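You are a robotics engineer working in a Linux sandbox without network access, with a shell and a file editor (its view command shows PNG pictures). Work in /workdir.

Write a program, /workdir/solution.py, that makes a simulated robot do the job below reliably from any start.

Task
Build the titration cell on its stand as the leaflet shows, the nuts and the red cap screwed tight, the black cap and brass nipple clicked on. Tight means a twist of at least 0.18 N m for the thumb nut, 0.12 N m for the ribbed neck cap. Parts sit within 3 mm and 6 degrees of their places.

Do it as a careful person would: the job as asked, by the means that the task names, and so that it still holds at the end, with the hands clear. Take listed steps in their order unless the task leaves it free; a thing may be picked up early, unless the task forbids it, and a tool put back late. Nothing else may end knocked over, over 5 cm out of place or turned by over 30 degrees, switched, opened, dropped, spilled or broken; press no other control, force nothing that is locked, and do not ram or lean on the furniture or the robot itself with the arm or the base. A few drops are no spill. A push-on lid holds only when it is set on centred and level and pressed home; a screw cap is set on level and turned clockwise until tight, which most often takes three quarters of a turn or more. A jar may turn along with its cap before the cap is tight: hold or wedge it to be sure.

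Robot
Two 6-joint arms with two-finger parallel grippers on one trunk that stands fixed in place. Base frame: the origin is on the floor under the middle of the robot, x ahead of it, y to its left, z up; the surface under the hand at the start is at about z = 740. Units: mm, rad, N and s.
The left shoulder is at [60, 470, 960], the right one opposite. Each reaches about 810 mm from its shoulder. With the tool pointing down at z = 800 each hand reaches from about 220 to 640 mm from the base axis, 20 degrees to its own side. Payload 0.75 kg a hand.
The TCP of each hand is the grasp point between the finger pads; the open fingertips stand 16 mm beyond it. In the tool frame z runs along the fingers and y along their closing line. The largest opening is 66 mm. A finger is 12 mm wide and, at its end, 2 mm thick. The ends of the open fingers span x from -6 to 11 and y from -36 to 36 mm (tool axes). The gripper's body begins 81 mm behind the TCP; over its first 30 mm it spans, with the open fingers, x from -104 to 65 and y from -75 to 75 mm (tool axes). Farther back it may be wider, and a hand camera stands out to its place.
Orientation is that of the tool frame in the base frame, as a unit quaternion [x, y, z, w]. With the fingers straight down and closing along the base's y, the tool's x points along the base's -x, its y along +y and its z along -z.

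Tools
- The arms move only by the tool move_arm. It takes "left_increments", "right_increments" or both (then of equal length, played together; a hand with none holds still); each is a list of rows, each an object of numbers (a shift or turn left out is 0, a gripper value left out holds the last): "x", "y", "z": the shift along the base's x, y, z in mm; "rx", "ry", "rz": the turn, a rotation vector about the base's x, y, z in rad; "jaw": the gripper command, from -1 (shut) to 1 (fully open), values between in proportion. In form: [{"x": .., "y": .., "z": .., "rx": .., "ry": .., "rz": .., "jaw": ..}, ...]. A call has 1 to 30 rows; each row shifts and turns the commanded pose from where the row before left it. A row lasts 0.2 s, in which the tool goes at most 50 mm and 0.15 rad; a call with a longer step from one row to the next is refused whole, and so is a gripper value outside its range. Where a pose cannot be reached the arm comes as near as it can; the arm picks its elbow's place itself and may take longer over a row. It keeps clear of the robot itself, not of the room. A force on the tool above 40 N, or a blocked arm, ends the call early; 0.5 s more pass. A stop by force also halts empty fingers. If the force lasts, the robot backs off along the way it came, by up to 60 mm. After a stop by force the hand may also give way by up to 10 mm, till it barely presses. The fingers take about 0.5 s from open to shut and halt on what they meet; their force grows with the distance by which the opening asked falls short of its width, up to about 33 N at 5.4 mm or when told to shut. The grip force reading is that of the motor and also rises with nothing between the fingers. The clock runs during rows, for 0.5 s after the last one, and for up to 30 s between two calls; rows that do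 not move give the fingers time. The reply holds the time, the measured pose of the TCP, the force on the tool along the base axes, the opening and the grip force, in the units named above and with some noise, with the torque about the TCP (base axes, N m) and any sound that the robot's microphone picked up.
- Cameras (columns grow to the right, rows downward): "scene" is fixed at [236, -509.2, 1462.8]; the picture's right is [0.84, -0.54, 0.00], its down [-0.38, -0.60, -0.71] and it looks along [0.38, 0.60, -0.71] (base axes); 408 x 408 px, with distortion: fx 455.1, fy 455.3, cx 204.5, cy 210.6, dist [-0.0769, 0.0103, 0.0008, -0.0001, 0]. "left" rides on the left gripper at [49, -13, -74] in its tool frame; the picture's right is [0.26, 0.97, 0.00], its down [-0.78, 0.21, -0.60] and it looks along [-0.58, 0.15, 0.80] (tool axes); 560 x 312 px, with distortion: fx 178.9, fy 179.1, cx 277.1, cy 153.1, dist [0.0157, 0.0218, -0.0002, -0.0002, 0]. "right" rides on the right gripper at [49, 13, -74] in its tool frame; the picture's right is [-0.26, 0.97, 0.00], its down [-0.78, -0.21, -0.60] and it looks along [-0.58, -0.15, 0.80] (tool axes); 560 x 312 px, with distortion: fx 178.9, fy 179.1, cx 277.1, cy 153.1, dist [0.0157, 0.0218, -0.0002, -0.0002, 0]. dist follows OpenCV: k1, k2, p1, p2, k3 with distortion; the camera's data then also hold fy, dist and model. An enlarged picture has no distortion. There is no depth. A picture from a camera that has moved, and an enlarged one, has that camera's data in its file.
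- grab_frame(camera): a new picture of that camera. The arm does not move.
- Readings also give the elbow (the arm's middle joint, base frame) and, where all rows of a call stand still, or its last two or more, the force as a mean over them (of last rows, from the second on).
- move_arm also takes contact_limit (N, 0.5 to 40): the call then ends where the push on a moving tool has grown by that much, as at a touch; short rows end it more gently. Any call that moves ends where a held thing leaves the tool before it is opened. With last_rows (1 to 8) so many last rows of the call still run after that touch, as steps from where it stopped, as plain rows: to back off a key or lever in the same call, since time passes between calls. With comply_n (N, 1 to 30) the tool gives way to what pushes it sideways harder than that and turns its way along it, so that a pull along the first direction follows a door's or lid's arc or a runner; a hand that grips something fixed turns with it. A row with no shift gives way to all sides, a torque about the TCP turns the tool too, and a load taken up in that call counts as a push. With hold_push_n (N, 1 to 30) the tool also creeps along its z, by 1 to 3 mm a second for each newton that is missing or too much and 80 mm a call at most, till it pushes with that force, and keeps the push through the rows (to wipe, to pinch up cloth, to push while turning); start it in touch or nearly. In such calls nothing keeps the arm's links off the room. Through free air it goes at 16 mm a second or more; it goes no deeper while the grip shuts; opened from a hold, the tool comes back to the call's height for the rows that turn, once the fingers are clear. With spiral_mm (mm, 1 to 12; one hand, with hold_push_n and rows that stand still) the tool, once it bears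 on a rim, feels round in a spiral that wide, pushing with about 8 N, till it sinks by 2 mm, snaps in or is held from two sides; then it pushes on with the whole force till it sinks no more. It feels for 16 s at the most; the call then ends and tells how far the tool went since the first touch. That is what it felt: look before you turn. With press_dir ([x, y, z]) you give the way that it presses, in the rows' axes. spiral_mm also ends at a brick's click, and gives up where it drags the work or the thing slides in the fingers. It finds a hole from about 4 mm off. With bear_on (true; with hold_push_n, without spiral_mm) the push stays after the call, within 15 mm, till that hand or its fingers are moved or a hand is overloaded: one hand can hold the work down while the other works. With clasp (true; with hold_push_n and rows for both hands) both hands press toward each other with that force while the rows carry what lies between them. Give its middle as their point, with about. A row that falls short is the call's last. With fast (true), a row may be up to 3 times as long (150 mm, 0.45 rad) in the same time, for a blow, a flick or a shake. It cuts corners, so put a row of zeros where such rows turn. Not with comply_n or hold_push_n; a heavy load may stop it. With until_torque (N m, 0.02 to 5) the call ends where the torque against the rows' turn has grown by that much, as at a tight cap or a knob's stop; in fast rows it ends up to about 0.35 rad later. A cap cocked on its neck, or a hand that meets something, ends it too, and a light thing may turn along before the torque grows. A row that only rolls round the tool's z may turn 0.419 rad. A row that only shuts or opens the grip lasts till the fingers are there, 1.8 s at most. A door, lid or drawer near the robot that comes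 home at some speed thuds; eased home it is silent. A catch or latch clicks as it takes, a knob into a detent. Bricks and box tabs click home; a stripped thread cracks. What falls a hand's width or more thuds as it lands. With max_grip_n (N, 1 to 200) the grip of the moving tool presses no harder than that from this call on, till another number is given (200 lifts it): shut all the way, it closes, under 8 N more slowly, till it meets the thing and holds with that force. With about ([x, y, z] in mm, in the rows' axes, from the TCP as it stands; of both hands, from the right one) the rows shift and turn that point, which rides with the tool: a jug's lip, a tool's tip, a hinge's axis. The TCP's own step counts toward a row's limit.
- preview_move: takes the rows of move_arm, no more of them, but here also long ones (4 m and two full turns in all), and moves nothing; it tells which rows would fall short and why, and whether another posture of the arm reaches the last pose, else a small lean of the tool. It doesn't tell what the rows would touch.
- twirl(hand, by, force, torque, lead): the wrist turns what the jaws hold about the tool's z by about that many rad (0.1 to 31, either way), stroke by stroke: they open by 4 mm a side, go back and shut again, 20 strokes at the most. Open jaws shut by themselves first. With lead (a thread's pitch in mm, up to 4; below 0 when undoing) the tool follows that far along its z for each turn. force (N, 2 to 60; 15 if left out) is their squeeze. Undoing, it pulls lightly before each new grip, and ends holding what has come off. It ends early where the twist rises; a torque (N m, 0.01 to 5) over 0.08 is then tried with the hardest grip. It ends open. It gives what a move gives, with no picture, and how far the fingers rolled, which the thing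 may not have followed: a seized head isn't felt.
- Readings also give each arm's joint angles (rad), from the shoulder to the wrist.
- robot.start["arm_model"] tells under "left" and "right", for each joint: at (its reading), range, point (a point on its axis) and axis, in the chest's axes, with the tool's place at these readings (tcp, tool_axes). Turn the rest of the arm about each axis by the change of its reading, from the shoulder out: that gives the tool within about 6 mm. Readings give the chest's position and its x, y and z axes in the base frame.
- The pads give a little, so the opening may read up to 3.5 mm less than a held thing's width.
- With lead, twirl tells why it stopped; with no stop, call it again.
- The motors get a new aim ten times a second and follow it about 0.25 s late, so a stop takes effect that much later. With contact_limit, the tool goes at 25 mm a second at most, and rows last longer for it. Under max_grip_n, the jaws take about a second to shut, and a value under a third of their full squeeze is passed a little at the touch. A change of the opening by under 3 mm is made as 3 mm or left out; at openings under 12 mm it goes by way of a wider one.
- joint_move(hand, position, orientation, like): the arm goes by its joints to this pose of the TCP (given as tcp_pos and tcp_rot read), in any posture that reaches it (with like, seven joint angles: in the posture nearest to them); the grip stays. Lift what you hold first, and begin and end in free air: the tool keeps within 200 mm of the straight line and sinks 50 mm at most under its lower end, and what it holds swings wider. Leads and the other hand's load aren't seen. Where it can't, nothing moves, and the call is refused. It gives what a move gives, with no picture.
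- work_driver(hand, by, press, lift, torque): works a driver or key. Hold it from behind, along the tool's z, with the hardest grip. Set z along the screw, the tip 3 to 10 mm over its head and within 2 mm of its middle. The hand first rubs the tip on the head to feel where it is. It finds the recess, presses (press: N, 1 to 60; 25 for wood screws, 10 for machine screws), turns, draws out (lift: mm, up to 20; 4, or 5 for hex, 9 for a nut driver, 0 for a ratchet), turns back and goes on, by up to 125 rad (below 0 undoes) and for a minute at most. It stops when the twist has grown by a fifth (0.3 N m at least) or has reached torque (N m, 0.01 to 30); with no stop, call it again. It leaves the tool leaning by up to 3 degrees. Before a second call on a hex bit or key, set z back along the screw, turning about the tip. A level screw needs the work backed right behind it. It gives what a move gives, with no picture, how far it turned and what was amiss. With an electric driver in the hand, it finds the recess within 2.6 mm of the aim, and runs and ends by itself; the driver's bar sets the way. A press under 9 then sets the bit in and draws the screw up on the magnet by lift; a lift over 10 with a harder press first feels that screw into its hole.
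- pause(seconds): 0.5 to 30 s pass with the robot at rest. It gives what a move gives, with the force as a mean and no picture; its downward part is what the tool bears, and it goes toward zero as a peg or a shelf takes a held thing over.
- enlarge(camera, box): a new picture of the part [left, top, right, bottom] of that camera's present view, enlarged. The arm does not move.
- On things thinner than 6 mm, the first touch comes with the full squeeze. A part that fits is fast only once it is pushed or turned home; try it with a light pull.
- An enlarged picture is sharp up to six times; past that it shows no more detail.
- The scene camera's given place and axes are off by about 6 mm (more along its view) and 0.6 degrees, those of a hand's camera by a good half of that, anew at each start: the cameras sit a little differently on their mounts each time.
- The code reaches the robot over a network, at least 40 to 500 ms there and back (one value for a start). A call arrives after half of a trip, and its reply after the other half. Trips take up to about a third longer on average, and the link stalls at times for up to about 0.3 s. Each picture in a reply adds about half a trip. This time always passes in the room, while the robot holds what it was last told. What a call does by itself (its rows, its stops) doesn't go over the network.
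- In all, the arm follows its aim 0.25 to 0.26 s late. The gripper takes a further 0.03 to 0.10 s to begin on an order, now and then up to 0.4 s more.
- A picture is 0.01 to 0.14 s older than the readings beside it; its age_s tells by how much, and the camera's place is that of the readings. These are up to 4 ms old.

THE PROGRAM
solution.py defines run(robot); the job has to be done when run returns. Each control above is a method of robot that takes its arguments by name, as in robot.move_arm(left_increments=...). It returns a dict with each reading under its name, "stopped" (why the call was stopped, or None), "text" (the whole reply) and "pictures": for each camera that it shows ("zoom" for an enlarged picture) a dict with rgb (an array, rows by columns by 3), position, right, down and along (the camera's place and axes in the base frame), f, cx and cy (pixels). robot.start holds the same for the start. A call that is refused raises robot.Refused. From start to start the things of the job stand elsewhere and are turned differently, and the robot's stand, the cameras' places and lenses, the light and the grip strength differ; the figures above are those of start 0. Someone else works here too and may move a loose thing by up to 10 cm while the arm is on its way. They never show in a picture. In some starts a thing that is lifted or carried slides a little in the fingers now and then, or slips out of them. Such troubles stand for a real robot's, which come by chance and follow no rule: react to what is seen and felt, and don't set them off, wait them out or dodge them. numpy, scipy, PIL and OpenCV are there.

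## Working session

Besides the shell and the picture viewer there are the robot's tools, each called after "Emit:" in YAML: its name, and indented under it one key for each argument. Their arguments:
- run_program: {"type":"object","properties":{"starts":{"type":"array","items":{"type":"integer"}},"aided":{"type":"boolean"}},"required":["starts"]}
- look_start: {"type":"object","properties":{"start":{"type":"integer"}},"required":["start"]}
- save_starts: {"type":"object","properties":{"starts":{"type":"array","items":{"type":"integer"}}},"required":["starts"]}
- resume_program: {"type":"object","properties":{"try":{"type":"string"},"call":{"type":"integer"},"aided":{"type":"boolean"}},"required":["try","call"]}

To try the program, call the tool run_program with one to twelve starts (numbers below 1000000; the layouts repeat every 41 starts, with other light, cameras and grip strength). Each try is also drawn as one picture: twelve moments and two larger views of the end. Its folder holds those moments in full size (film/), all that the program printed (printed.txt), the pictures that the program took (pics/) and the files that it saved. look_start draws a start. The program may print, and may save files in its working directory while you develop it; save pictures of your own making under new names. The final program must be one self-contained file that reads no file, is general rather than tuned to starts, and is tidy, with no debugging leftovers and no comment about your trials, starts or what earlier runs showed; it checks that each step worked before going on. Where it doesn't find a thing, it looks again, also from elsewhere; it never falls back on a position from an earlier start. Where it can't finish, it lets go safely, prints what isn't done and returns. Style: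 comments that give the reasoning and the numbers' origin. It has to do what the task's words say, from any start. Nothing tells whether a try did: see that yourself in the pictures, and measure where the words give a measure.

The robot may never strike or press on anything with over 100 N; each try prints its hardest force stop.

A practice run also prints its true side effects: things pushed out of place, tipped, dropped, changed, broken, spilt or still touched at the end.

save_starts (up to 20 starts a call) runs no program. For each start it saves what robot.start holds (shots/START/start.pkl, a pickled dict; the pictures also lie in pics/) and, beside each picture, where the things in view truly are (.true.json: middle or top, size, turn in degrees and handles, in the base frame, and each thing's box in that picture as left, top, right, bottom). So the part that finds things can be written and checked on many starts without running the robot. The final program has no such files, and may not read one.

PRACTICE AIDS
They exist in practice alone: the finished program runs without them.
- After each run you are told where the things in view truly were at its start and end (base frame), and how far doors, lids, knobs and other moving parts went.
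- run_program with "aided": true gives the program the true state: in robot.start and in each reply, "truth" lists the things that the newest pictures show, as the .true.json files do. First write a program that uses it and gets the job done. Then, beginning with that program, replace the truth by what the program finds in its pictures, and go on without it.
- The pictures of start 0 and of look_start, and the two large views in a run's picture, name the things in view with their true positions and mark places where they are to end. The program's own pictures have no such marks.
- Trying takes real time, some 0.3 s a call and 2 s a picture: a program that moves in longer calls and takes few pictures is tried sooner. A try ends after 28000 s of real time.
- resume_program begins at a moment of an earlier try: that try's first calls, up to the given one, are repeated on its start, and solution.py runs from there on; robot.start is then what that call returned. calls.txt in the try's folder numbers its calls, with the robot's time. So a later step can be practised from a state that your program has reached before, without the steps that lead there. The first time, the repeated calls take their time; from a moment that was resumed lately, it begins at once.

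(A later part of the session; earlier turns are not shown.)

```bash
cd /workdir && ls && ls src dev && wc -l src/* dev/*.py && cat solution.py && cat runs/024_start0/log.txt | tail -80
```

```text
dev
pics
runs
shots
solution.py
src
start0
dev:
__pycache__
aid.py
build.py
core.py
dims.py
fitdims.py
fits.py
harness.py
kin.py
live.py
mont.py
off.py
offl.py
parts.py
rec.py
sv.py
vis.py

src:
10_geometry.py
20_parts.py
30_belief.py
40_arm.py
50_vision.py
60_bench.py
80_skills.py
   203 src/10_geometry.py
   132 src/20_parts.py
   132 src/30_belief.py
   223 src/40_arm.py
   237 src/50_vision.py
   175 src/60_bench.py
   179 src/80_skills.py
    51 dev/aid.py
     6 dev/build.py
  1281 dev/core.py
    43 dev/dims.py
    38 dev/fitdims.py
    10 dev/fits.py
    36 dev/harness.py
   125 dev/kin.py
    23 dev/live.py
    19 dev/mont.py
    43 dev/off.py
     5 dev/offl.py
    28 dev/parts.py
    14 dev/rec.py
    33 dev/sv.py
   191 dev/vis.py
  3227 total
import sys; sys.path.insert(0,'/workdir/dev')
from aid import *
def run(robot):
    g=resume('023','cup',robot); t=g.t; S=t['stand']; L=g.left; bar=t['bar']
    for h in (6,12,18,24,30,36):
        seat=Seat(t['cup'],(0,0,3+h),72-h)
        try: arm,hand=g.plan(bar,seat,g.arms,g.TILTS)
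        except Trouble: continue
        if g.setting(arm,bar,seat,hand)[0]>0: break
    g.log('drop',h); g.park(arm.other); g.take(arm,bar,hand); spin=g.line_up(arm,bar,seat); g.insert(arm,bar,seat,spin); g.release(arm,bar,seat,spin); g.things.remove(bar)
    arm.camera.shoot(t['cup'].body().corners); g.park(arm.other); g.save('bar')
    place(g,'gasket',Seat(t['cup'],(0,0,74.6),6),g.TILTS[:3])
    place(g,'head',Seat(S,(0,0,119.6),27.4),g.TILTS[:4])
243.22 right gasket 0.75 [232] d [0.3 0.3 0.2] [-0.1  0.1  0. ] 0.08s
244.23 left cup 0.63 0.64 [103 240] d [-0.3 -0.2 -0.2] [-0.  0.  0.] 0.16s
244.24 left gasket 0.77 [155] d [ 0.1 -0.2 -0.2] [ 0. -0. -0.] 0.07s
245    sink 10.0 [0.5 0.5 1.8] [-0.4  1.6  1.2]
246    sink 6.5 [-0.8 -0.  -0.3] [ 1.  -1.   1.9]
247    sink 3.5 [-1.2  0.4 -0.9] [-2.3  2.4  0.8]
248    lower 6.7 6.7 [ 0.8  0.4 -0. ] [ 1.7 -0.7  3.9]
249    lower 4.7 6.6 [1.3 0.4 2. ] [0.1 2.  7.5]
251.25 right cup 0.66 0.66 [209 102] d [0. 0. 0.] [-0.1  0.  -0. ] 0.19s
251.26 right gasket 0.73 [233] d [-0.1  0.6 -0. ] [0.  0.1 0. ] 0.07s
252.27 left cup 0.62 0.62 [103 238] d [-0.3 -0.2 -0.1] [-0.  0.  0.] 0.15s
252.28 left gasket 0.76 [155] d [ 0.3 -0.5 -0.2] [ 0.  0. -0.] 0.07s
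253    sink 10.0 [0.3 0.  1.9] [ 2.1 -1.9 -2.2]
254    sink 6.5 [ 0.9 -1.6 -0.1] [ 0.4 -0.3  1.9]
255    sink 3.5 [-1.1  0.3 -2. ] [0.  0.5 1.2]
256    lower 5.6 6.7 [0.2 0.5 1.2] [-0.8  0.9  2.9]
257    lower 3.6 6.4 [1.7 0.5 3. ] [1.  0.  8.5]
259.29 right cup 0.63 0.64 [204  93] d [0.3 0.4 0.1] [ 0.1 -0.  -0. ] 0.17s
259.30 right gasket 0.74 [228] d [-0.1  0.3  0.2] [-0.1  0.  -0. ] 0.07s
260.31 left cup 0.60 0.60 [110 243] d [-0.3 -0.2 -0.3] [-0.  0. -0.] 0.17s
260.32 left gasket 0.76 [155] d [ 0.3 -0.4 -0.3] [ 0. -0. -0.] 0.08s
261    sink 10.0 [0.3 0.2 0.4] [-3.3  4.6 -0.1]
262    sink 6.5 [ 0.9 -1.   0.5] [-0.4 -0.3  0.6]
263    sink 3.5 [ 0.3 -0.3 -0.3] [ 0.9 -0.5  1.6]
264    lower 7.2 7.1 [ 0.1  0.6 -0.1] [ 0.4 -1.2  2.8]
265    lower 5.1 7.0 [0.6 0.6 1.9] [-1.1  2.3  6. ]
267.33 right cup 0.63 0.65 [209  96] d [0.3 0.3 0.1] [-0.   0.1  0. ] 0.18s
267.34 right gasket 0.73 [229] d [0.1 0.2 0.1] [-0.1  0.1  0. ] 0.08s
268.35 left cup 0.60 0.62 [106 241] d [-0.4 -0.3 -0.2] [-0.  0. -0.] 0.17s
268.36 left gasket 0.76 [156] d [ 0.2 -0.3 -0.2] [ 0. -0. -0.] 0.08s
269    sink 10.0 [0.5 0.4 1.6] [ 0.3 -0.2  1.4]
270    sink 6.5 [0.4 0.4 0.8] [ 0.8 -0.5  1.3]
271    sink 3.5 [-0.1 -0.3 -0.6] [1.1 0.  1.3]
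272    lower 6.8 6.8 [-0.1  0.3  0. ] [ 1.2 -0.6  7.2]
274.37 right cup 0.62 0.65 [211  94] d [-0.1  0.1  0. ] [-0.1  0.   0. ] 0.18s
274.38 right gasket 0.73 [233] d [0.  0.3 0.1] [-0.1  0.   0. ] 0.08s
275.39 left cup 0.63 0.62 [107 240] d [ 0.  -0.4 -0.2] [-0.   0.  -0.1] 0.19s
275.40 left gasket 0.77 [156] d [ 0.  -0.1 -0.2] [ 0. -0.  0.] 0.08s
276    sink 10.0 [ 1.9 -0.9  3.3] [0.3 0.7 1. ]
277    sink 6.5 [-0.8  1.5 -2.6] [ 0.8 -0.5  2.3]
278    sink 3.5 [-1.9  0.4 -2.5] [-4.9  4.8  0.4]
279    lower 5.0 4.4 [-0.2  0.2 -0.6] [ 0.9 -1.8  0.3]
280    lower 2.4 2.0 [-0.2  0.1 -0.4] [-3.1  4.5  0.6]
281    lower 0.0 1.1 [ 0.3 -0.7  1. ] [-0.7 -1.1  0.8]
282    lower -2.0 0.7 [ 0.5 -0.3  2.6] [ 0.8 -1.   8.2]
282 lowered 0.67
285.41 right gasket 0.77 [435] d [-0.5 -1.5  0.8] [ 0.5 -0.6 -0. ] 0.25s
286.42 left gasket 0.76 [183] d [-0.1 -0.2 -0.1] [-0.  0. -0.] 0.09s
286 SEATED gasket [ 1.5 -0.1  0.8] 0.81
287 SAVED gasket call 287
287 plan head 8.25 left 0.00
290.43 left head 0.73 [515] d [0.4 0.6 0. ] [ 0.  -0.  -0.3] 0.14s
292.44 left head 0.73 [476] d [-0.1  0.2  0.2] [ 0. -0.  0.] 0.15s
293    sink 12.0 [-1.   1.  -0.5] [-0.3  0.2  1.4]
294    sink 7.0 [ 0.3  0.1 -0.7] [0.5 0.4 1.7]
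295    sink 3.0 [0.2 0.1 0.3] [ 1.1 -0.2  1.8]
297 grasped head 15.40 15.50 [ 1.1 -0.6  0. ] [-3.1  1.2  1.8]
298 lifted 15.40 [-0.3  1.1 -5.6]
302.45 right stand 0.69 [50] d [ 1.6 -0.5 -0. ] [-0.  -0.1 -0.2] 0.11s
302.46 right head 0.69 [276] d [ 2.  -0.5 -0. ] [ 0.   0.1 -0.1] 0.12s
303.47 left stand 0.76 [39] d [-0.4 -0.1 -0. ] [-0.  0.  0.] 0.10s
303.48 left head 0.72 [236] d [ 0.1  0.1 -0.2] [-0.  -0.1 -0. ] 0.13s
303 SAVED head_over call 303
304    sink 10.0 [-0.5  0.4 -0.7] [ 4.8 -6.7 -1.4]
305    sink 6.5 [-0.2 -0.9  0.3] [-3.8  5.4 -2.5]
306    sink 3.5 [-0.3 -0.8  0.8] [ 0.6 -0.7  0.3]
307    lower 28.9 29.0 [-0.2 -0.5  0.1] [ 3.3 -3.9 -1.4]
308    lower 26.9 29.3 [-0.2 -0.4  2.4] [ 2.2 -3.5 -1.8]
309    lower 24.9 24.5 [ 0.9 -1.  -0.4] [-1.6  1.  -0.1]
310    lower 22.5 22.3 [ 0.7 -0.7 -0.2] [-0.4 -0.2 -0.6]
311    lower 20.3 20.2 [ 0.5 -0.1 -0.2] [ 3.2 -6.7 -0.9]
312    lower 4.2 5.1 [ 0.4 -0.1  1. ] [ 1.3 -1.1  0.4]
313    lower 2.2 3.4 [0.3 0.2 1.2] [-2.8  3.7 -1.4]
314    lower 0.2 3.0 [0.4 0.3 2.9] [-1.9  1.4 -0.9]
315    lower -1.8 0.1 [ 0.7 -0.2  2. ] [ 1.7 -1.8 10.7]
315 lowered 0.08
318.49 right head 0.70 [653] d [ 1.2  0.  -0. ] [ 0.1 -0.1 -0. ] 0.29s
319.50 left head 0.73 [509] d [-0.9  0.2  0.2] [ 0.   0.1 -0.1] 0.17s
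319 SEATED head [0.  0.9 0.1] 0.16
320 SAVED head call 320
```

```bash
cd /workdir && cat src/10_geometry.py src/20_parts.py
```

```text
import itertools

import cv2
import numpy as np
from scipy.spatial import ConvexHull
from scipy.spatial.transform import Rotation

EX, EY, EZ = np.eye(3)
DEG = np.pi / 180


class Trouble(Exception):
    """A step cannot be done; the text says what is amiss."""


# ----------------------------------------------------------------------------
# Geometry. Lengths are in mm and angles in rad; a pose is a pair (p, R).
# ----------------------------------------------------------------------------

def norm(v):
    return np.linalg.norm(v, axis=-1)


def unit(v):
    v = np.asarray(v, float)
    return v / np.maximum(norm(v), 1e-12)[..., None]


def wrap(angle):
    return (angle + np.pi) % (2 * np.pi) - np.pi


def turn(w):
    """The rotation matrix of a rotation vector."""
    return cv2.Rodrigues(np.asarray(w, float))[0]


def rotvec(R):
    return Rotation.from_matrix(R).as_rotvec()


def ry(angle):
    c, s = np.cos(angle), np.sin(angle)
    return np.array([[c, 0, s], [0, 1, 0], [-s, 0, c]])


def rz(angle):
    c, s = np.cos(angle), np.sin(angle)
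    return np.array([[c, -s, 0], [s, c, 0], [0, 0, 1]])


def bearing(v):
    return np.arctan2(v[1], v[0])


def swing(a, b):
    """The shortest rotation that takes the direction a to the direction b."""
    axis = np.cross(a, b)
    return turn(unit(axis) * np.arctan2(norm(axis), np.dot(a, b)))


def lean(R):
    """The angle between a frame's z and its parent's."""
    return np.arccos(np.clip(R[2, 2], -1, 1))


def tool(azimuth, tilt, roll=0.0):
    """A hand pointing down, its fingers then swung out by tilt toward azimuth."""
    return rz(azimuth) @ ry(np.pi - tilt) @ rz(roll)


def twist_map(p, R, about):
    """Takes a small shift and turn of the point p, in the axes R, to the
    shift of the point `about` and the turn, in the base's axes."""
    return np.block([[R, np.cross(R.T, about - p).T], [np.zeros((3, 3)), R]])


class Lathe:
    """A solid of revolution about z: a closed profile of (radius, height),
    running outward along the bottom, up the outside and back over the top.

    glass: hides nothing.  plain: corners that leave no line in a picture.
    lines: further circles that do.  drawn=False: only blocks views and moves.
    """

    def __init__(self, profile, at=(0, 0, 0), glass=False, plain=(), lines=(), drawn=True):
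        self.profile, self.at = np.array(profile, float), np.array(at, float)
        self.glass, self.plain, self.lines, self.drawn = glass, plain, lines, drawn
        self.sides = np.roll(self.profile, -1, 0) - self.profile
        self.radius = self.profile[:, 0].max()
        self.corners = self.at + list(itertools.product(
            (-self.radius, self.radius), (-self.radius, self.radius),
            (self.profile[:, 1].min(), self.profile[:, 1].max())))

    def edges(self, eye, step):
        """Points, tangents and outward normals of its circles and its outline."""
        def ring(r, z, normal, a):
            c, s = np.cos(a), np.sin(a)
            return (np.stack([r * c, r * s, z + 0 * a], 1), np.stack([-s, c, 0 * a], 1),
                    np.stack([normal[0] * c, normal[0] * s, normal[1] + 0 * a], 1))

        def around(r):
            count = max(12, int(2 * np.pi * r / step))
            return (np.arange(count) + 0.5) * 2 * np.pi / count

        eye = eye - self.at
        normals = unit(self.sides[:, ::-1] * [1, -1])
        found = [ring(r, z, (0.7, 0.7), around(r)) for r, z in self.lines]
        for i, ((r, z), side, normal) in enumerate(zip(self.profile, self.sides, normals)):
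            if r > 0 and i not in self.plain:
                found.append(ring(r, z, unit(normal + normals[i - 1]), around(r)))
            # The outline of a cone is the two lines where a ray just grazes it.
            if side[1] > 0.5 * step:
                cos = (r - normal[1] * (eye[2] - z) / normal[0]) / max(norm(eye[:2]), 1e-6)
                count = max(1, int(norm(side) / step))
                k = (np.arange(count) + 0.5) / count
                for sign in (1, -1) if abs(cos) < 1 else ():
                    a = np.full(count, bearing(eye) + sign * np.arccos(cos))
                    P, _, N = ring(r + k * side[0], z + k * side[1], normal, a)
                    found.append((P, ring(0, 0, unit(side), a)[2], N))
        P, T, N = (np.vstack(a) for a in zip(*found))
        return P + self.at, T, N

    def hides(self, eye, P):
        """Which of the sight lines from the eye to the points it cuts."""
        hidden = np.zeros(len(P), bool)
        o, d = eye - self.at, P - eye
        dd, od, oo = (d[:, :2] ** 2).sum(1) + 1e-9, d[:, :2] @ o[:2], o[:2] @ o[:2]
        near = np.flatnonzero(oo - od * od / dd < self.radius ** 2)
        if self.glass or not len(near):
            return hidden
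        dd, od, dz = dd[near], od[near], d[near, 2] + 1e-9
        for (r0, z0), (r1, z1) in zip(self.profile, self.profile + self.sides):
            if abs(z1 - z0) < 1e-6:
                t = (z0 - o[2]) / dz
                rr = oo + 2 * t * od + t * t * dd
                hidden[near] |= (t > 0) & (t < 1) & ((rr - r0 * r0) * (rr - r1 * r1) < 0)
            elif r0 + r1 > 0:
                k = (r1 - r0) / (z1 - z0)
                m = r0 + k * (o[2] - z0)
                a, b = dd - (k * dz) ** 2 + 1e-12, od - m * k * dz
                square = b * b - a * (oo - m * m)
                for sign in (1, -1):
                    t = (sign * np.sqrt(np.maximum(square, 0)) - b) / a
                    z = o[2] + t * dz
                    hidden[near] |= (square > 0) & (t > 0) & (t < 1) & ((z - z0) * (z - z1) < 0)
        return hidden

    def distance(self, P):
        """From the points to its surface; below zero inside."""
        d = (np.c_[norm((P - self.at)[:, :2]), P[:, 2] - self.at[2]])[:, None] - self.profile
        t = np.clip((d * self.sides).sum(2) / ((self.sides ** 2).sum(1) + 1e-9), 0, 1)
        level = d[..., 1] / (self.sides[:, 1] + 1e-9)
        crossed = (level >= 0) & (level < 1) & (d[..., 0] < level * self.sides[:, 0])
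        return norm(d - t[..., None] * self.sides).min(1) * np.where(crossed.sum(1) % 2, -1, 1)


class Hull:
    """The convex solid spanned by some corners. It blocks views and moves."""
    drawn = False

    def __init__(self, corners):
        self.corners = np.array(corners, float)
        self.mesh = ConvexHull(self.corners)
        self.planes = np.unique(self.mesh.equations.round(6), axis=0)

    def hides(self, eye, P):
        rate = (P - eye) @ self.planes[:, :3].T + 1e-9
        t = -(self.planes[:, :3] @ eye + self.planes[:, 3]) / rate
        enter = np.where(rate < 0, t, 0).max(1)
        return np.maximum(enter, 0) < np.where(rate > 0, t, 1).min(1).clip(max=1)

    def distance(self, P):
        return (P @ self.planes[:, :3].T + self.planes[:, 3]).max(1)


class Block(Hull):
    """A box between two corners. Rounded edges show only as its outline."""

    def __init__(self, low, high, drawn=True, rounding=0.0):
        self.middle, self.half = np.add(high, low) / 2, np.subtract(high, low) / 2
        self.drawn, self.rounding = drawn, rounding
        signs = np.array(list(itertools.product((1, -1), repeat=3)))
        super().__init__(np.vstack([self.middle + signs * (self.half - rounding * (1 - axis))
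                                    for axis in np.eye(3)[:3 if rounding else 1]]))

    def edges(self, eye, step):
        found, axes, inner = [(np.zeros((0, 3)),) * 3], np.eye(3), self.half - self.rounding
        for a, s1, s2 in itertools.product(range(3), (1, -1), (1, -1)):
            count = max(1, int(2 * inner[a] / step))
            k = (2 * np.arange(count)[:, None] + 1) / count - 1
            side = s1 * axes[a - 1] + s2 * axes[a - 2]
            at, normal = self.middle + side * inner, 0.7 * side
            if self.rounding:
                normal = unit(np.cross(axes[a], at - eye))
                normal *= np.sign(normal @ side)
            if (normal * side >= 0).all():
                found.append((at + self.rounding * normal + k * axes[a] * inner, axes[a] + 0 * k, normal + 0 * k))
        return tuple(np.vstack(a) for a in zip(*found))

    def distance(self, P):
        out = abs(P - self.middle) - self.half
        return norm(np.maximum(out, 0)) + np.minimum(out.max(1), 0)


def skin(solid, step):
    """Points about `step` apart on a solid's surface."""
    found = []
    if isinstance(solid, Lathe):
        for corner, side in zip(solid.profile, solid.sides):
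            for r, z in np.linspace(corner, corner + side, 2 + int(norm(side) / step))[1:]:
                a = np.linspace(0, 2 * np.pi, 1 + int(2 * np.pi * r / step), endpoint=False)
                found.append(solid.at + np.c_[r * np.cos(a), r * np.sin(a), z + 0 * a])
        return np.vstack(found)
    for triangle in solid.corners[solid.mesh.simplices]:
        n = 1 + int(2 * norm(triangle - triangle[[1, 2, 0]]).max() / step)
        found.append(np.array([(i, j, n - i - j) for i in range(n + 1) for j in range(n + 1 - i)]) / n @ triangle)
    P = np.vstack(found)
    return np.vstack([solid.corners, P[np.unique((P // step).astype(int), axis=0, return_index=True)[1]]])


# ----------------------------------------------------------------------------
# The parts. Their sizes were measured by fitting outlines to enlarged pictures.
# A part's origin lies on its axis, in the face that bears it when it is fitted.
# ----------------------------------------------------------------------------

TABLE = 740.0


class Grip:
    """Where the fingers take a thing.

    band: the heights between which they may hold it.  width: its thickness there.
    at: the upright line that they close on.  wall: or the radius of a wall round
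    that line.  along: the one azimuth that flat faces leave to the hand.
    """

    def __init__(self, band, width, at=(0, 0), wall=0.0, along=None):
        self.band, self.width, self.at, self.wall, self.along = band, width, at, wall, along

    def poses(self, azimuth, tilt):
        """The hand in the thing's axes: the fingers' lowest corner at the foot of
        the band, and the middle of the pads (x = 3.5) on the line."""
        low, high = self.band
        middle, R = (low + min(high, low + 16)) / 2, tool(azimuth, tilt)
        deep = 16 - (middle - low - 5 * np.sin(tilt)) / np.cos(tilt)
        # A tilted finger crosses a round wall in a chord, whose middle lies farther back.
        ahead = rz(azimuth)[:, 0] * (high - low) * tilt ** 2 * (self.wall > 0)
        return [(np.array([*self.at, middle]) + ahead - R @ [3.5, y, deep], R) for y in {self.wall, -self.wall}]


class Kind:
    """What is alike in all things of one sort. keyed: its turn about z matters."""

    def __init__(self, solids, grip=None, keyed=False):
        self.solids, self.grip, self.keyed = solids, grip, keyed
        self.skin = np.vstack([skin(s, 3 + np.ptp(s.corners[:, 0]) / 30) for s in solids])
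        self.foot, self.top = self.skin[:, 2].min(), self.skin[:, 2].max()
        self.radius = norm(self.skin[:, :2]).max()


def tube(bore, outside, low, high, **options):
    return Lathe([(bore, low), (outside, low), (outside, high), (bore, high)], **options)


def rod(*outline, **options):
    """A solid through these (radius, height) corners, from the bottom up."""
    return Lathe([(0, outline[0][1]), *outline, (0, outline[-1][1])], **options)


def mark(radius, height, x, y):
    """A circle that shows on a face."""
    return Lathe([(0, height - 0.1), (radius, height), (0, height)], (x, y, 0), glass=True)


PORTS = {"green": (-16.5, -16.5), "yellow": (16.5, 16.5), "blue": (-16.5, 16.5)}
NECK = (16.5, -16.5)
POSTS = ((-55, 0), (55, 0))

STAND = Kind([Block((-74.9, -64.8, 0), (74.9, 64.8, 40), rounding=3.8),
              Lathe([(26.53, 40), (33.8, 40), (33.8, 52), (28.45, 52), (26.53, 50)])]
             + [rod((3.95, 40), (3.95, 144.7), (2.8, 147), at=(*at, 0)) for at in POSTS],
             Grip((43, 52), 7.3, wall=30.15), keyed=True)
TRAY = Kind([Block((-105.4, -52.4, 0), (110, 47.9, 10))], keyed=True)
RACK = Kind([Block((-105, -20, 78), (105, 20, 89.7)), Block((-105, -35, 0), (105, 35, 7)),
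             Block((-105, -20, 7), (-97, 20, 78)), Block((97, -20, 7), (105, 20, 78))], keyed=True)

HEAD = Kind([Block((-37, -37, 0), (37, 37, 14)), Block((37, -17, 0), (71, 17, 14)),
             Block((-71, -17, 0), (-37, 17, 14)), tube(5.3, 7.5, 14, 28, at=(*NECK, 0), plain=(0,))]
            + [mark(4.6, 14, *at) for at in POSTS]
            + [mark(r, 14, *at) for at in PORTS.values() for r in (8.63, 14.45)],
            Grip((16.5, 28), 15.5, at=NECK), keyed=True)
EAR = Grip((2, 14), 34, at=(-61, 0), along=0.0)
CUP = Kind([Lathe([(0, 0), (25, 0), (25, 16), (33, 28), (33, 74.6), (31, 74.6), (31, 29), (23, 17), (23, 3), (0, 3)],
                  glass=True, plain=(2, 3, 5, 6, 7, 8), lines=[(33, z) for z in (34.5, 46.5, 58.5)])],
           Grip((62, 74.6), 3.5, wall=32))
GASKET = Kind([Lathe([(35.2, -6), (37.4, -6), (37.4, 3.9), (30.2, 3.9), (30.2, 0), (35.2, 0)])],
              Grip((-3.5, 3.9), 7.2, wall=33.8))
SPACER = Kind([Lathe([(4.4, 0), (8.92, 0), (8.92, 79.3), (6.2, 79.3), (4.4, 77)])], Grip((52, 75), 17.8))
STIR_BAR = Kind([rod((2.5, 0), (4.05, 2), (4.05, 23), (2.5, 25), plain=(2, 3))], Grip((15, 23), 8.1))
NUT = Kind([Lathe([(4.3, 0), (8.3, 0), (8.3, 4.9), (13.8, 4.9), (13.8, 15.7), (4.3, 15.7)])],
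           Grip((5, 15.7), 27.6))
SEPTUM = Kind([rod((4.8, -9.6), (4.8, 0), (7.55, 0), (7.55, 5.1))], Grip((0, 5.1), 15.1))
RED_CAP = Kind([Lathe([(8.3, 0), (12.43, 0), (12.43, 19.9), (4.4, 19.9), (4.4, 17), (8.3, 17)])],
               Grip((8, 19.9), 24.8))
SLEEVE = Kind([Lathe([(5.55, -12.5), (8.2, -12.5), (8.2, 0), (10.44, 0), (10.44, 8.5), (7.3, 8.5), (5.55, 6.5)])],
              Grip((1.5, 8.5), 20.9))
GAS_INLET = Kind([rod((8.86, 0), (8.86, 19.7), (3.96, 19.7), (3.96, 27), (3, 28)),
                  rod((2.5, -74), (2.5, -25), (4.8, -20), (4.8, 0))], Grip((6, 19.7), 17.7))
INDICATOR = Kind([rod((8.9, 0), (8.9, 23.8), (3.96, 23.8), (3.96, 31), (3, 32)),
                  rod((3, -72), (4.8, -70), (4.8, 0), glass=True)], Grip((8, 23.8), 17.8))
GENERATOR = Kind([Lathe([(0, 0), (9.41, 0), (9.41, 27), (6.22, 27), (5.04, 25.8), (5.04, 14), (0, 14)],
                        lines=[(9.41, 13.5)]),
                  rod((3, -74), (4.8, -72), (4.8, 0), glass=True)], Grip((10, 27), 18.8))
NIPPLE = Kind([Lathe([(4.2, 0), (7.48, 0), (7.48, 12.7), (2.9, 12.7), (2.9, 20), (2.2, 25.1), (0, 25.1), (0, 9),
                      (4.2, 9)], plain=(4,), lines=[(7.48, 8.6)])], Grip((3, 12.7), 15))
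BLACK_CAP = Kind([Lathe([(4.2, 0), (7.97, 0), (7.97, 14.9), (6, 17), (0, 17), (0, 9), (4.2, 9)],
                        lines=[(7.97, 9.2)])], Grip((3.5, 14.9), 15.9))
BEAD_TUBE = Kind([rod((4.6, -11), (4.6, 0), (9, 0), (10.5, 2.8), (10.5, 33), (8, 37.2), plain=(4, 5)),
                  tube(5.5, 8, 37.2, 47.3, glass=True)], Grip((14, 32), 21))
STOPPER = Kind([rod((4.8, -10), (4.8, 0), (7.87, 0), (7.87, 11.2))], Grip((2, 11.2), 15.7))

# The gripper in the tool's axes, carved from pictures of it. A finger's y
# counts from its inner face.
FINGER = Hull([(x, y, z) for z, xs, ys in (
    (16, (-1.5, 8.5), (0, 2)), (0, (-8, 12.5), (0, 8.5)), (-30, (-21, 22), (2, 22)),
    (-48, (-28, 30), (4, 25.5)), (-70, (-21, 22), (5, 27))) for x in xs for y in ys])
PALM = [Hull([(i * x, j * y, z) for x, y in ((22, 75), (38, 30)) for i in (1, -1) for j in (1, -1)
              for z in (-70, -106)]),
        Block((-38, -32, -200), (38, 32, -106), drawn=False),
        Block((-104, -30, -150), (-38, 30, -92), drawn=False),
        Block((40, -24, -92), (63, 24, -68), drawn=False)]
FINGER_SKIN = np.vstack([(P := skin(FINGER, 2.5))[P[:, 2] > -5], (P := skin(FINGER, 6))[P[:, 2] <= -5]])
PALM_SKIN = np.vstack([skin(solid, 9) for solid in PALM])
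LINK = rod((45, -45), (45, 345), drawn=False)
```

```bash
cd /workdir && cat src/30_belief.py src/40_arm.py
```

```text
# ----------------------------------------------------------------------------
# What is known, and how well. One Kalman filter holds the errors of the arms'
# readings, of the cameras' mounts and of the place of every thing, so that
# each picture both finds things and calibrates the robot.
# ----------------------------------------------------------------------------

class Belief:
    def __init__(self):
        self.cov = np.zeros((0, 0))
        self.owners = []

    def enlist(self, owner, spread):
        first = len(self.cov)
        owner.belief, owner.states = self, slice(first, first + len(spread))
        self.cov = np.pad(self.cov, (0, len(spread)))
        self.owners.append(owner)
        self.reset(owner.states, spread)

    def reset(self, states, spread):
        self.fade(states, 0.0, spread)

    def fade(self, states, keep, spread):
        """Keeps a share of what is known of these states; the rest is new chance."""
        self.cov[states] *= keep
        self.cov[:, states] *= keep
        self.cov[states, states] += (1 - keep ** 2) * np.diag(np.square(spread))

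    def update(self, A, prior, found, information):
        """The quantities A x, whose covariance was `prior`, came out as
        `found` in a fit that added this much information."""
        gain = np.linalg.solve(prior, A @ self.cov).T
        after = np.linalg.inv(np.linalg.inv(prior) + information)
        change = gain @ found
        self.cov -= gain @ (prior - after) @ gain.T
        self.cov = (self.cov + self.cov.T) / 2
        for owner in self.owners:
            owner.absorb(change[owner.states])


class Frame:
    """A pose in a parent's axes; its six states are a shift and a turn."""

    def __init__(self, belief, parent, p, R, spread):
        self.parent, self.p, self.R = parent, np.array(p, float), np.array(R, float)
        belief.enlist(self, spread)

    def base(self):
        return self.parent.pose() if self.parent else (np.zeros(3), np.eye(3))

    def pose(self):
        p, R = self.base()
        return p + R @ self.p, R @ self.R

    def point(self, *local):
        p, R = self.pose()
        return p + R @ local

    def jacobian(self, about):
        """How the states shift the point `about` of this frame, and turn it."""
        J = self.parent.jacobian(about) if self.parent else np.zeros((6, len(self.belief.cov)))
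        p, R = self.base()
        J[:, self.states] += twist_map(p + R @ self.p, R, about)
        return J

    def absorb(self, change):
        self.p, self.R = self.p + change[:3], turn(change[3:]) @ self.R

    def put(self, parent, p, R, spread):
        self.parent, self.p, self.R = parent, np.array(p, float), np.array(R, float)
        self.belief.reset(self.states, spread)

    def hand_to(self, parent, spread):
        """Stays where it is, but goes with another parent from now on."""
        (p, R), (p0, R0) = self.pose(), parent.pose()
        self.put(parent, (p - p0) @ R0, R0.T @ R, spread)

    def loosen(self, spread):
        self.belief.cov[self.states, self.states] += np.diag(np.square(spread))

    def rides_on(self, other):
        return self is other or (self.parent is not None and self.parent.rides_on(other))


class Body:
    """Solids at a pose."""

    def __init__(self, solids, p, R):
        self.solids, self.p, self.R = solids, p, R
        self.corners = np.vstack([s.corners for s in solids]) @ R.T + p
        low, high = self.corners.min(0), self.corners.max(0)
        self.middle, self.size = (low + high) / 2, norm(high - low) / 2

    def moved(self, twist, about):
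        W = turn(twist[3:])
        return Body(self.solids, about + W @ (self.p - about) + twist[:3], W @ self.R)

    def local(self, P):
        return (P - self.p) @ self.R

    def edges(self, eye, step):
        found = [s.edges(self.local(eye), step) for s in self.solids if s.drawn]
        P, T, N = (np.vstack(a) @ self.R.T for a in zip(*found))
        return P + self.p, T, N

    def hides(self, eye, P):
        hidden = np.zeros(len(P), bool)
        near = np.flatnonzero(norm(np.cross(unit(P - eye), self.middle - eye)) < self.size)
        for solid in self.solids if len(near) else ():
            hidden[near] |= solid.hides(self.local(eye), self.local(P[near]))
        return hidden

    def clearance(self, P, far):
        """The least distance to the points, or `far` if that is less."""
        Q = self.local(P[norm(P - self.middle) < self.size + far])
        for solid in self.solids if len(Q) else ():
            near = ((Q > solid.corners.min(0) - far) & (Q < solid.corners.max(0) + far)).all(1)
            if near.any():
                far = min(far, solid.distance(Q[near]).min())
        return far


class Thing(Frame):
    """A thing of the job. Its origin is the middle of its underside."""

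    def __init__(self, belief, name, kind):
        super().__init__(belief, None, np.zeros(3), np.eye(3), np.zeros(6))
        self.name, self.kind = name, kind

    def body(self):
        return Body(self.kind.solids, *self.pose())


# ----------------------------------------------------------------------------
# The arms.
# ----------------------------------------------------------------------------

# Link lengths and the upper arm's crook, as they follow from the joints'
# points in robot.start["arm_model"].
UPPER_ARM, FOREARM, HAND, CROOK = 305.85, 300.0, 199.8, 0.19597
OPENING = 66.0

# How far the real hand may be from the readings. The task's "2 to 6 degrees"
# are mostly fixed offsets of the joints; then come bending under the arm's
# weight (rad per N m) and the shoulder's place and lean.
ARM_SPREAD = [0.035] * 6 + [0, 3e-4, 5e-4, 5e-3, 5e-3, 0] + [2, 2, 2, 0.004, 0.004, 0]
# What that model leaves over; it is new after about 100 mm of travel.
SLACK_SPREAD = [0.25] * 3 + [0.0015] * 3

# A joint stops short of its aim: it sags (rad per N m of weight), and its
# friction holds it back against the way it moves (rad, and rad per N m).
# These are first guesses; Arm.lag learns the rest from the readings.
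SAG = np.array([0, -2.4, -1.3, -15, 0, 0]) / 1000
DRAG = np.array([2.6, 7.0, 7.5, 2.0, 3.0, 3.0]) / 1000
LOAD_DRAG = np.array([0, 1.2, 0, 0, 0, 0]) / 1000


class Arm:
    """Steers the real hand, not the command, and is the frame of that hand."""
    parent = None
    rides_on = Frame.rides_on
    point = Frame.point

    def __init__(self, robot, belief, side):
        self.robot, self.side, self.sign = robot, side, 1 if side == "right" else -1
        model = robot.start["arm_model"][side]
        self.shoulder = np.add(model["point"][1], robot.start["chest position"])
        self.limits = np.delete(model["range"], 2, 0)      # the third joint is a dummy
        self.q = np.delete(model["at"], 2)
        self.gap, self.force = robot.start[side + "_finger_gap"], np.zeros(3)
        self.errors = np.zeros(len(ARM_SPREAD) + len(SLACK_SPREAD))
        belief.enlist(self, ARM_SPREAD + SLACK_SPREAD)
        self.way, self.lag = np.ones(6), np.zeros((2, 6))
        self.aim = self.command = self.other = None

    # --- kinematics ---

    def chain(self, q):
        """The hand's pose, and each joint's axis and a point on it."""
        swung = rz(self.sign * q[0])
        elbow = self.shoulder + swung @ ry(q[1] + CROOK)[:, 2] * UPPER_ARM
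        fore = swung @ ry(q[1] + q[2])
        wrist = elbow + fore[:, 2] * FOREARM
        rolled = fore @ rz(self.sign * q[3])
        R = rolled @ ry(q[4]) @ rz(self.sign * q[5])
        axes = np.array([self.sign * EZ, swung[:, 1], swung[:, 1],
                         self.sign * fore[:, 2], rolled[:, 1], self.sign * R[:, 2]])
        pivots = np.array([self.shoulder, self.shoulder, elbow, wrist, wrist, wrist])
        return wrist + R[:, 2] * HAND, R, axes, pivots

    def rates(self, q):
        p, _, axes, pivots = self.chain(q)
        return np.vstack([np.cross(axes, p - pivots).T, axes.T])

    def weight(self, q):
        """Torque of the arm's weight at each joint (N m), from rough masses (kg)."""
        _, R, axes, pivots = self.chain(q)
        shoulder, elbow, wrist = pivots[1:4]
        places = np.array([(shoulder + elbow) / 2, (elbow + wrist) / 2, wrist, wrist + 80 * R[:, 2]])
        masses = np.array([1.2, 1.0, 0.4, 0.9]) * (np.arange(6)[:, None] <= [1, 2, 3, 5])
        moments = masses @ places - masses.sum(1)[:, None] * pivots
        return -9.81e-3 * (moments[:, 1] * axes[:, 0] - moments[:, 0] * axes[:, 1])

    def bent(self, q):
        return q + self.errors[:6] + self.errors[6:12] * self.weight(q)

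    def pose(self, q=None):
        """Where the real hand is at these readings."""
        p, R, _, _ = self.chain(self.bent(self.q if q is None else q))
        W, e = turn(self.errors[15:18]), self.errors
        return self.shoulder + W @ (p - self.shoulder) + e[12:15] + e[18:21], turn(e[21:]) @ W @ R

    def solve(self, p, R):
        """The readings at which the real hand has this pose; None if out of reach."""
        W, e = turn(self.errors[15:18]), self.errors
        R = W.T @ turn(-e[21:]) @ R
        wrist = (p - e[12:15] - e[18:21] - self.shoulder) @ W - R[:, 2] * HAND
        cos = (wrist @ wrist - UPPER_ARM ** 2 - FOREARM ** 2) / (2 * UPPER_ARM * FOREARM)
        # Nearly straight, the elbow answers a mm with a degree; folded up, the
        # hand comes too near the upper arm and the trunk.
        if not -0.75 < cos < 0.985:
            return None
        bend = np.arccos(cos)
        rise = (np.arctan2(norm(wrist[:2]), wrist[2])
                - np.arctan2(FOREARM * np.sin(bend), UPPER_ARM + FOREARM * cos))
        M = (rz(bearing(wrist)) @ ry(rise + bend)).T @ R
        flip = 1 if M[0, 2] >= 0 else -1
        q = np.array([self.sign * bearing(wrist), rise - CROOK, bend + CROOK,
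                      self.sign * bearing(flip * M[:, 2]), flip * lean(M),
                      self.sign * np.arctan2(flip * M[2, 1], -flip * M[2, 0])])
        q = q - (self.bent(q) - q)
        return q if ((q > self.limits[:, 0] + 0.08) & (q < self.limits[:, 1] - 0.08)).all() else None

    def jacobian(self, about):
        J = np.zeros((6, len(self.belief.cov)))
        p = self.pose()[0]
        at_hand = twist_map(p, np.eye(3), about)
        joints = at_hand @ self.rates(self.bent(self.q))
        J[:, self.states] = np.hstack([joints, joints * self.weight(self.q),
                                       twist_map(self.shoulder, np.eye(3), about), at_hand])
        return J

    def absorb(self, change):
        self.errors += change

    def bodies(self, q=None):
        """Its two fingers, its palm and its two links."""
        q = self.q if q is None else q
        (p, R), joints = self.pose(q), self.chain(self.bent(q))[3][1:4]
        return ([Body([FINGER], p + s * R[:, 1] * self.gap / 2, R * [1, s, 1]) for s in (1, -1)] + [Body(PALM, p, R)]
                + [Body([LINK], a, swing(EZ, unit(b - a))) for a, b in zip(joints, joints[1:])])

    def sharpened(self, q, p, R=None):
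        """Joint readings come in whole mrad; a pose read with them is finer."""
        p0, R0, _, _ = self.chain(q)
        J = self.rates(q)
        A, b = [np.eye(6) / 4e-4, J[:3] / 0.08], [np.zeros(6), (p - p0) / 0.08]
        if R is not None:
            A, b = [np.eye(6) / 4e-3, J[:3] / 0.05, J[3:] / 2e-4], [b[0], (p - p0) / 0.05, rotvec(R @ R0.T) / 2e-4]
        return q + np.linalg.lstsq(np.vstack(A), np.concatenate(b), rcond=None)[0]

    def note(self, reply):
        q = self.sharpened(np.delete(reply[self.side + "_joint angles"], 2), reply[self.side + "_tcp_pos"])
        keep = np.exp(-norm(self.rates(q) @ (q - self.q) * [1, 1, 1, 200, 200, 200]) / 100)
        self.belief.fade(slice(self.states.stop - 6, self.states.stop), keep, SLACK_SPREAD)
        self.errors[18:] *= keep
        self.q, self.gap = q, reply[self.side + "_finger_gap"]
        self.force = np.array(reply.get(self.side + "_mean force", reply[self.side + "_ft_force"]))

    # --- motion ---

    def call(self, name, **arguments):
        reply = getattr(self.robot, name)(**arguments)
        self.note(reply)
        self.other.note(reply)
        return reply

    def lead(self, q):
        """By how much the aim has to be ahead for the joints to come to q."""
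        weight = self.weight(q)
        return (SAG * weight + self.way * (DRAG + LOAD_DRAG * abs(weight))
                + self.lag[(self.way > 0) * 1, range(6)])

    def anchor(self):
        """Rows only add to the command, which no reading gives. A joint move
        to where the hand is makes the command known."""
        self.aim = self.q + self.lead(self.q)
        p, R, _, _ = self.chain(self.aim)
        self.command = p, R
        self.call("joint_move", hand=self.side, position=p.tolist(),
                  orientation=Rotation.from_matrix(R).as_quat().tolist(),
                  like=np.insert(self.aim, 2, 0).tolist())

    def rows(self, aims):
        """Rows through these joint aims, split to stay under 50 mm and 0.15 rad."""
        rows = []
        for aim in aims:
            steps = np.array([self.rates(q) @ (aim - self.aim) for q in (self.aim, (self.aim + aim) / 2, aim)])
            count = 1 + int(max(norm(steps[:, :3]).max() / 42, norm(steps[:, 3:]).max() / 0.13))
            for q in np.linspace(self.aim, aim, count + 1)[1:]:
                (p, R, _, _), (p0, R0) = self.chain(q), self.command
                # Rounded as the robot rounds them, or the command would drift.
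                shift, spin = (p - p0).round(1), (rotvec(R @ R0.T) / DEG).round(2) * DEG
                self.command = p0 + shift, turn(spin) @ R0
                rows.append(dict(zip(("x", "y", "z", "rx", "ry", "rz"), np.r_[shift, spin].tolist())))
            self.aim = aim
        return rows

    def send(self, rows, **options):
        for first in range(0, len(rows), 30):
            reply = self.call("move_arm", **{self.side + "_increments": rows[first:first + 30]}, **options)
            if reply["stopped"] or "out of reach" in reply["text"]:
                print("halt", reply["stopped"], self.side, self.q.round(2))
                self.anchor()
                break
        return reply

    def follow(self, path, learn=0.6, jaw=None):
        """Through these readings, one to a row, with friction allowed for."""
        aims, last = [], self.q
        for q in path:
            self.way = np.where(abs(q - last) > 5e-4, np.sign(q - last), self.way)
            aims.append(q + self.lead(q))
            last = q
        rows = self.rows(aims)
        if jaw is not None:
            rows[0]["jaw"] = float(2 * jaw / OPENING - 1)
        reply = self.send(rows)
        # Each aim also has some chance error, so only a share of a miss is learnt.
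        miss = learn * np.clip(path[-1] - self.q, -0.02, 0.02)
        self.lag += miss * np.where((self.way > 0) == [[False], [True]], 1, 0.5)
        return reply

    def joint_path(self, start, goal, step=30):
        """Evenly in the joints, about `step` mm to a row."""
        change = goal - start
        span = max(norm(self.rates((start + goal) / 2)[:3] @ change), abs(change).max() * 250)
        return list(np.linspace(start, goal, 2 + int(span / step))[1:])

    def line(self, start, goal, step=10):
        """Straight from one pose to another; None if some of it is out of reach."""
        shift, spin = goal[0] - start[0], rotvec(goal[1] @ start[1].T)
        count = 1 + int(max(norm(shift), norm(spin) * 150) / step)
        path = [self.solve(start[0] + k * shift, turn(k * spin) @ start[1])
                for k in np.arange(1, count + 1) / count]
        return None if any(q is None for q in path) else path

    def eased(self, path):
        """The same path with its last step drawn out, so that nothing overshoots."""
        before = path[-2] if len(path) > 1 else self.q
        return path[:-1] + [before + k * (path[-1] - before) for k in (0.6, 0.9, 1)]

    def jaw(self, opening, **options):
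        return self.send([{"jaw": float(2 * min(opening, OPENING) / OPENING - 1)}, {}], **options)
```

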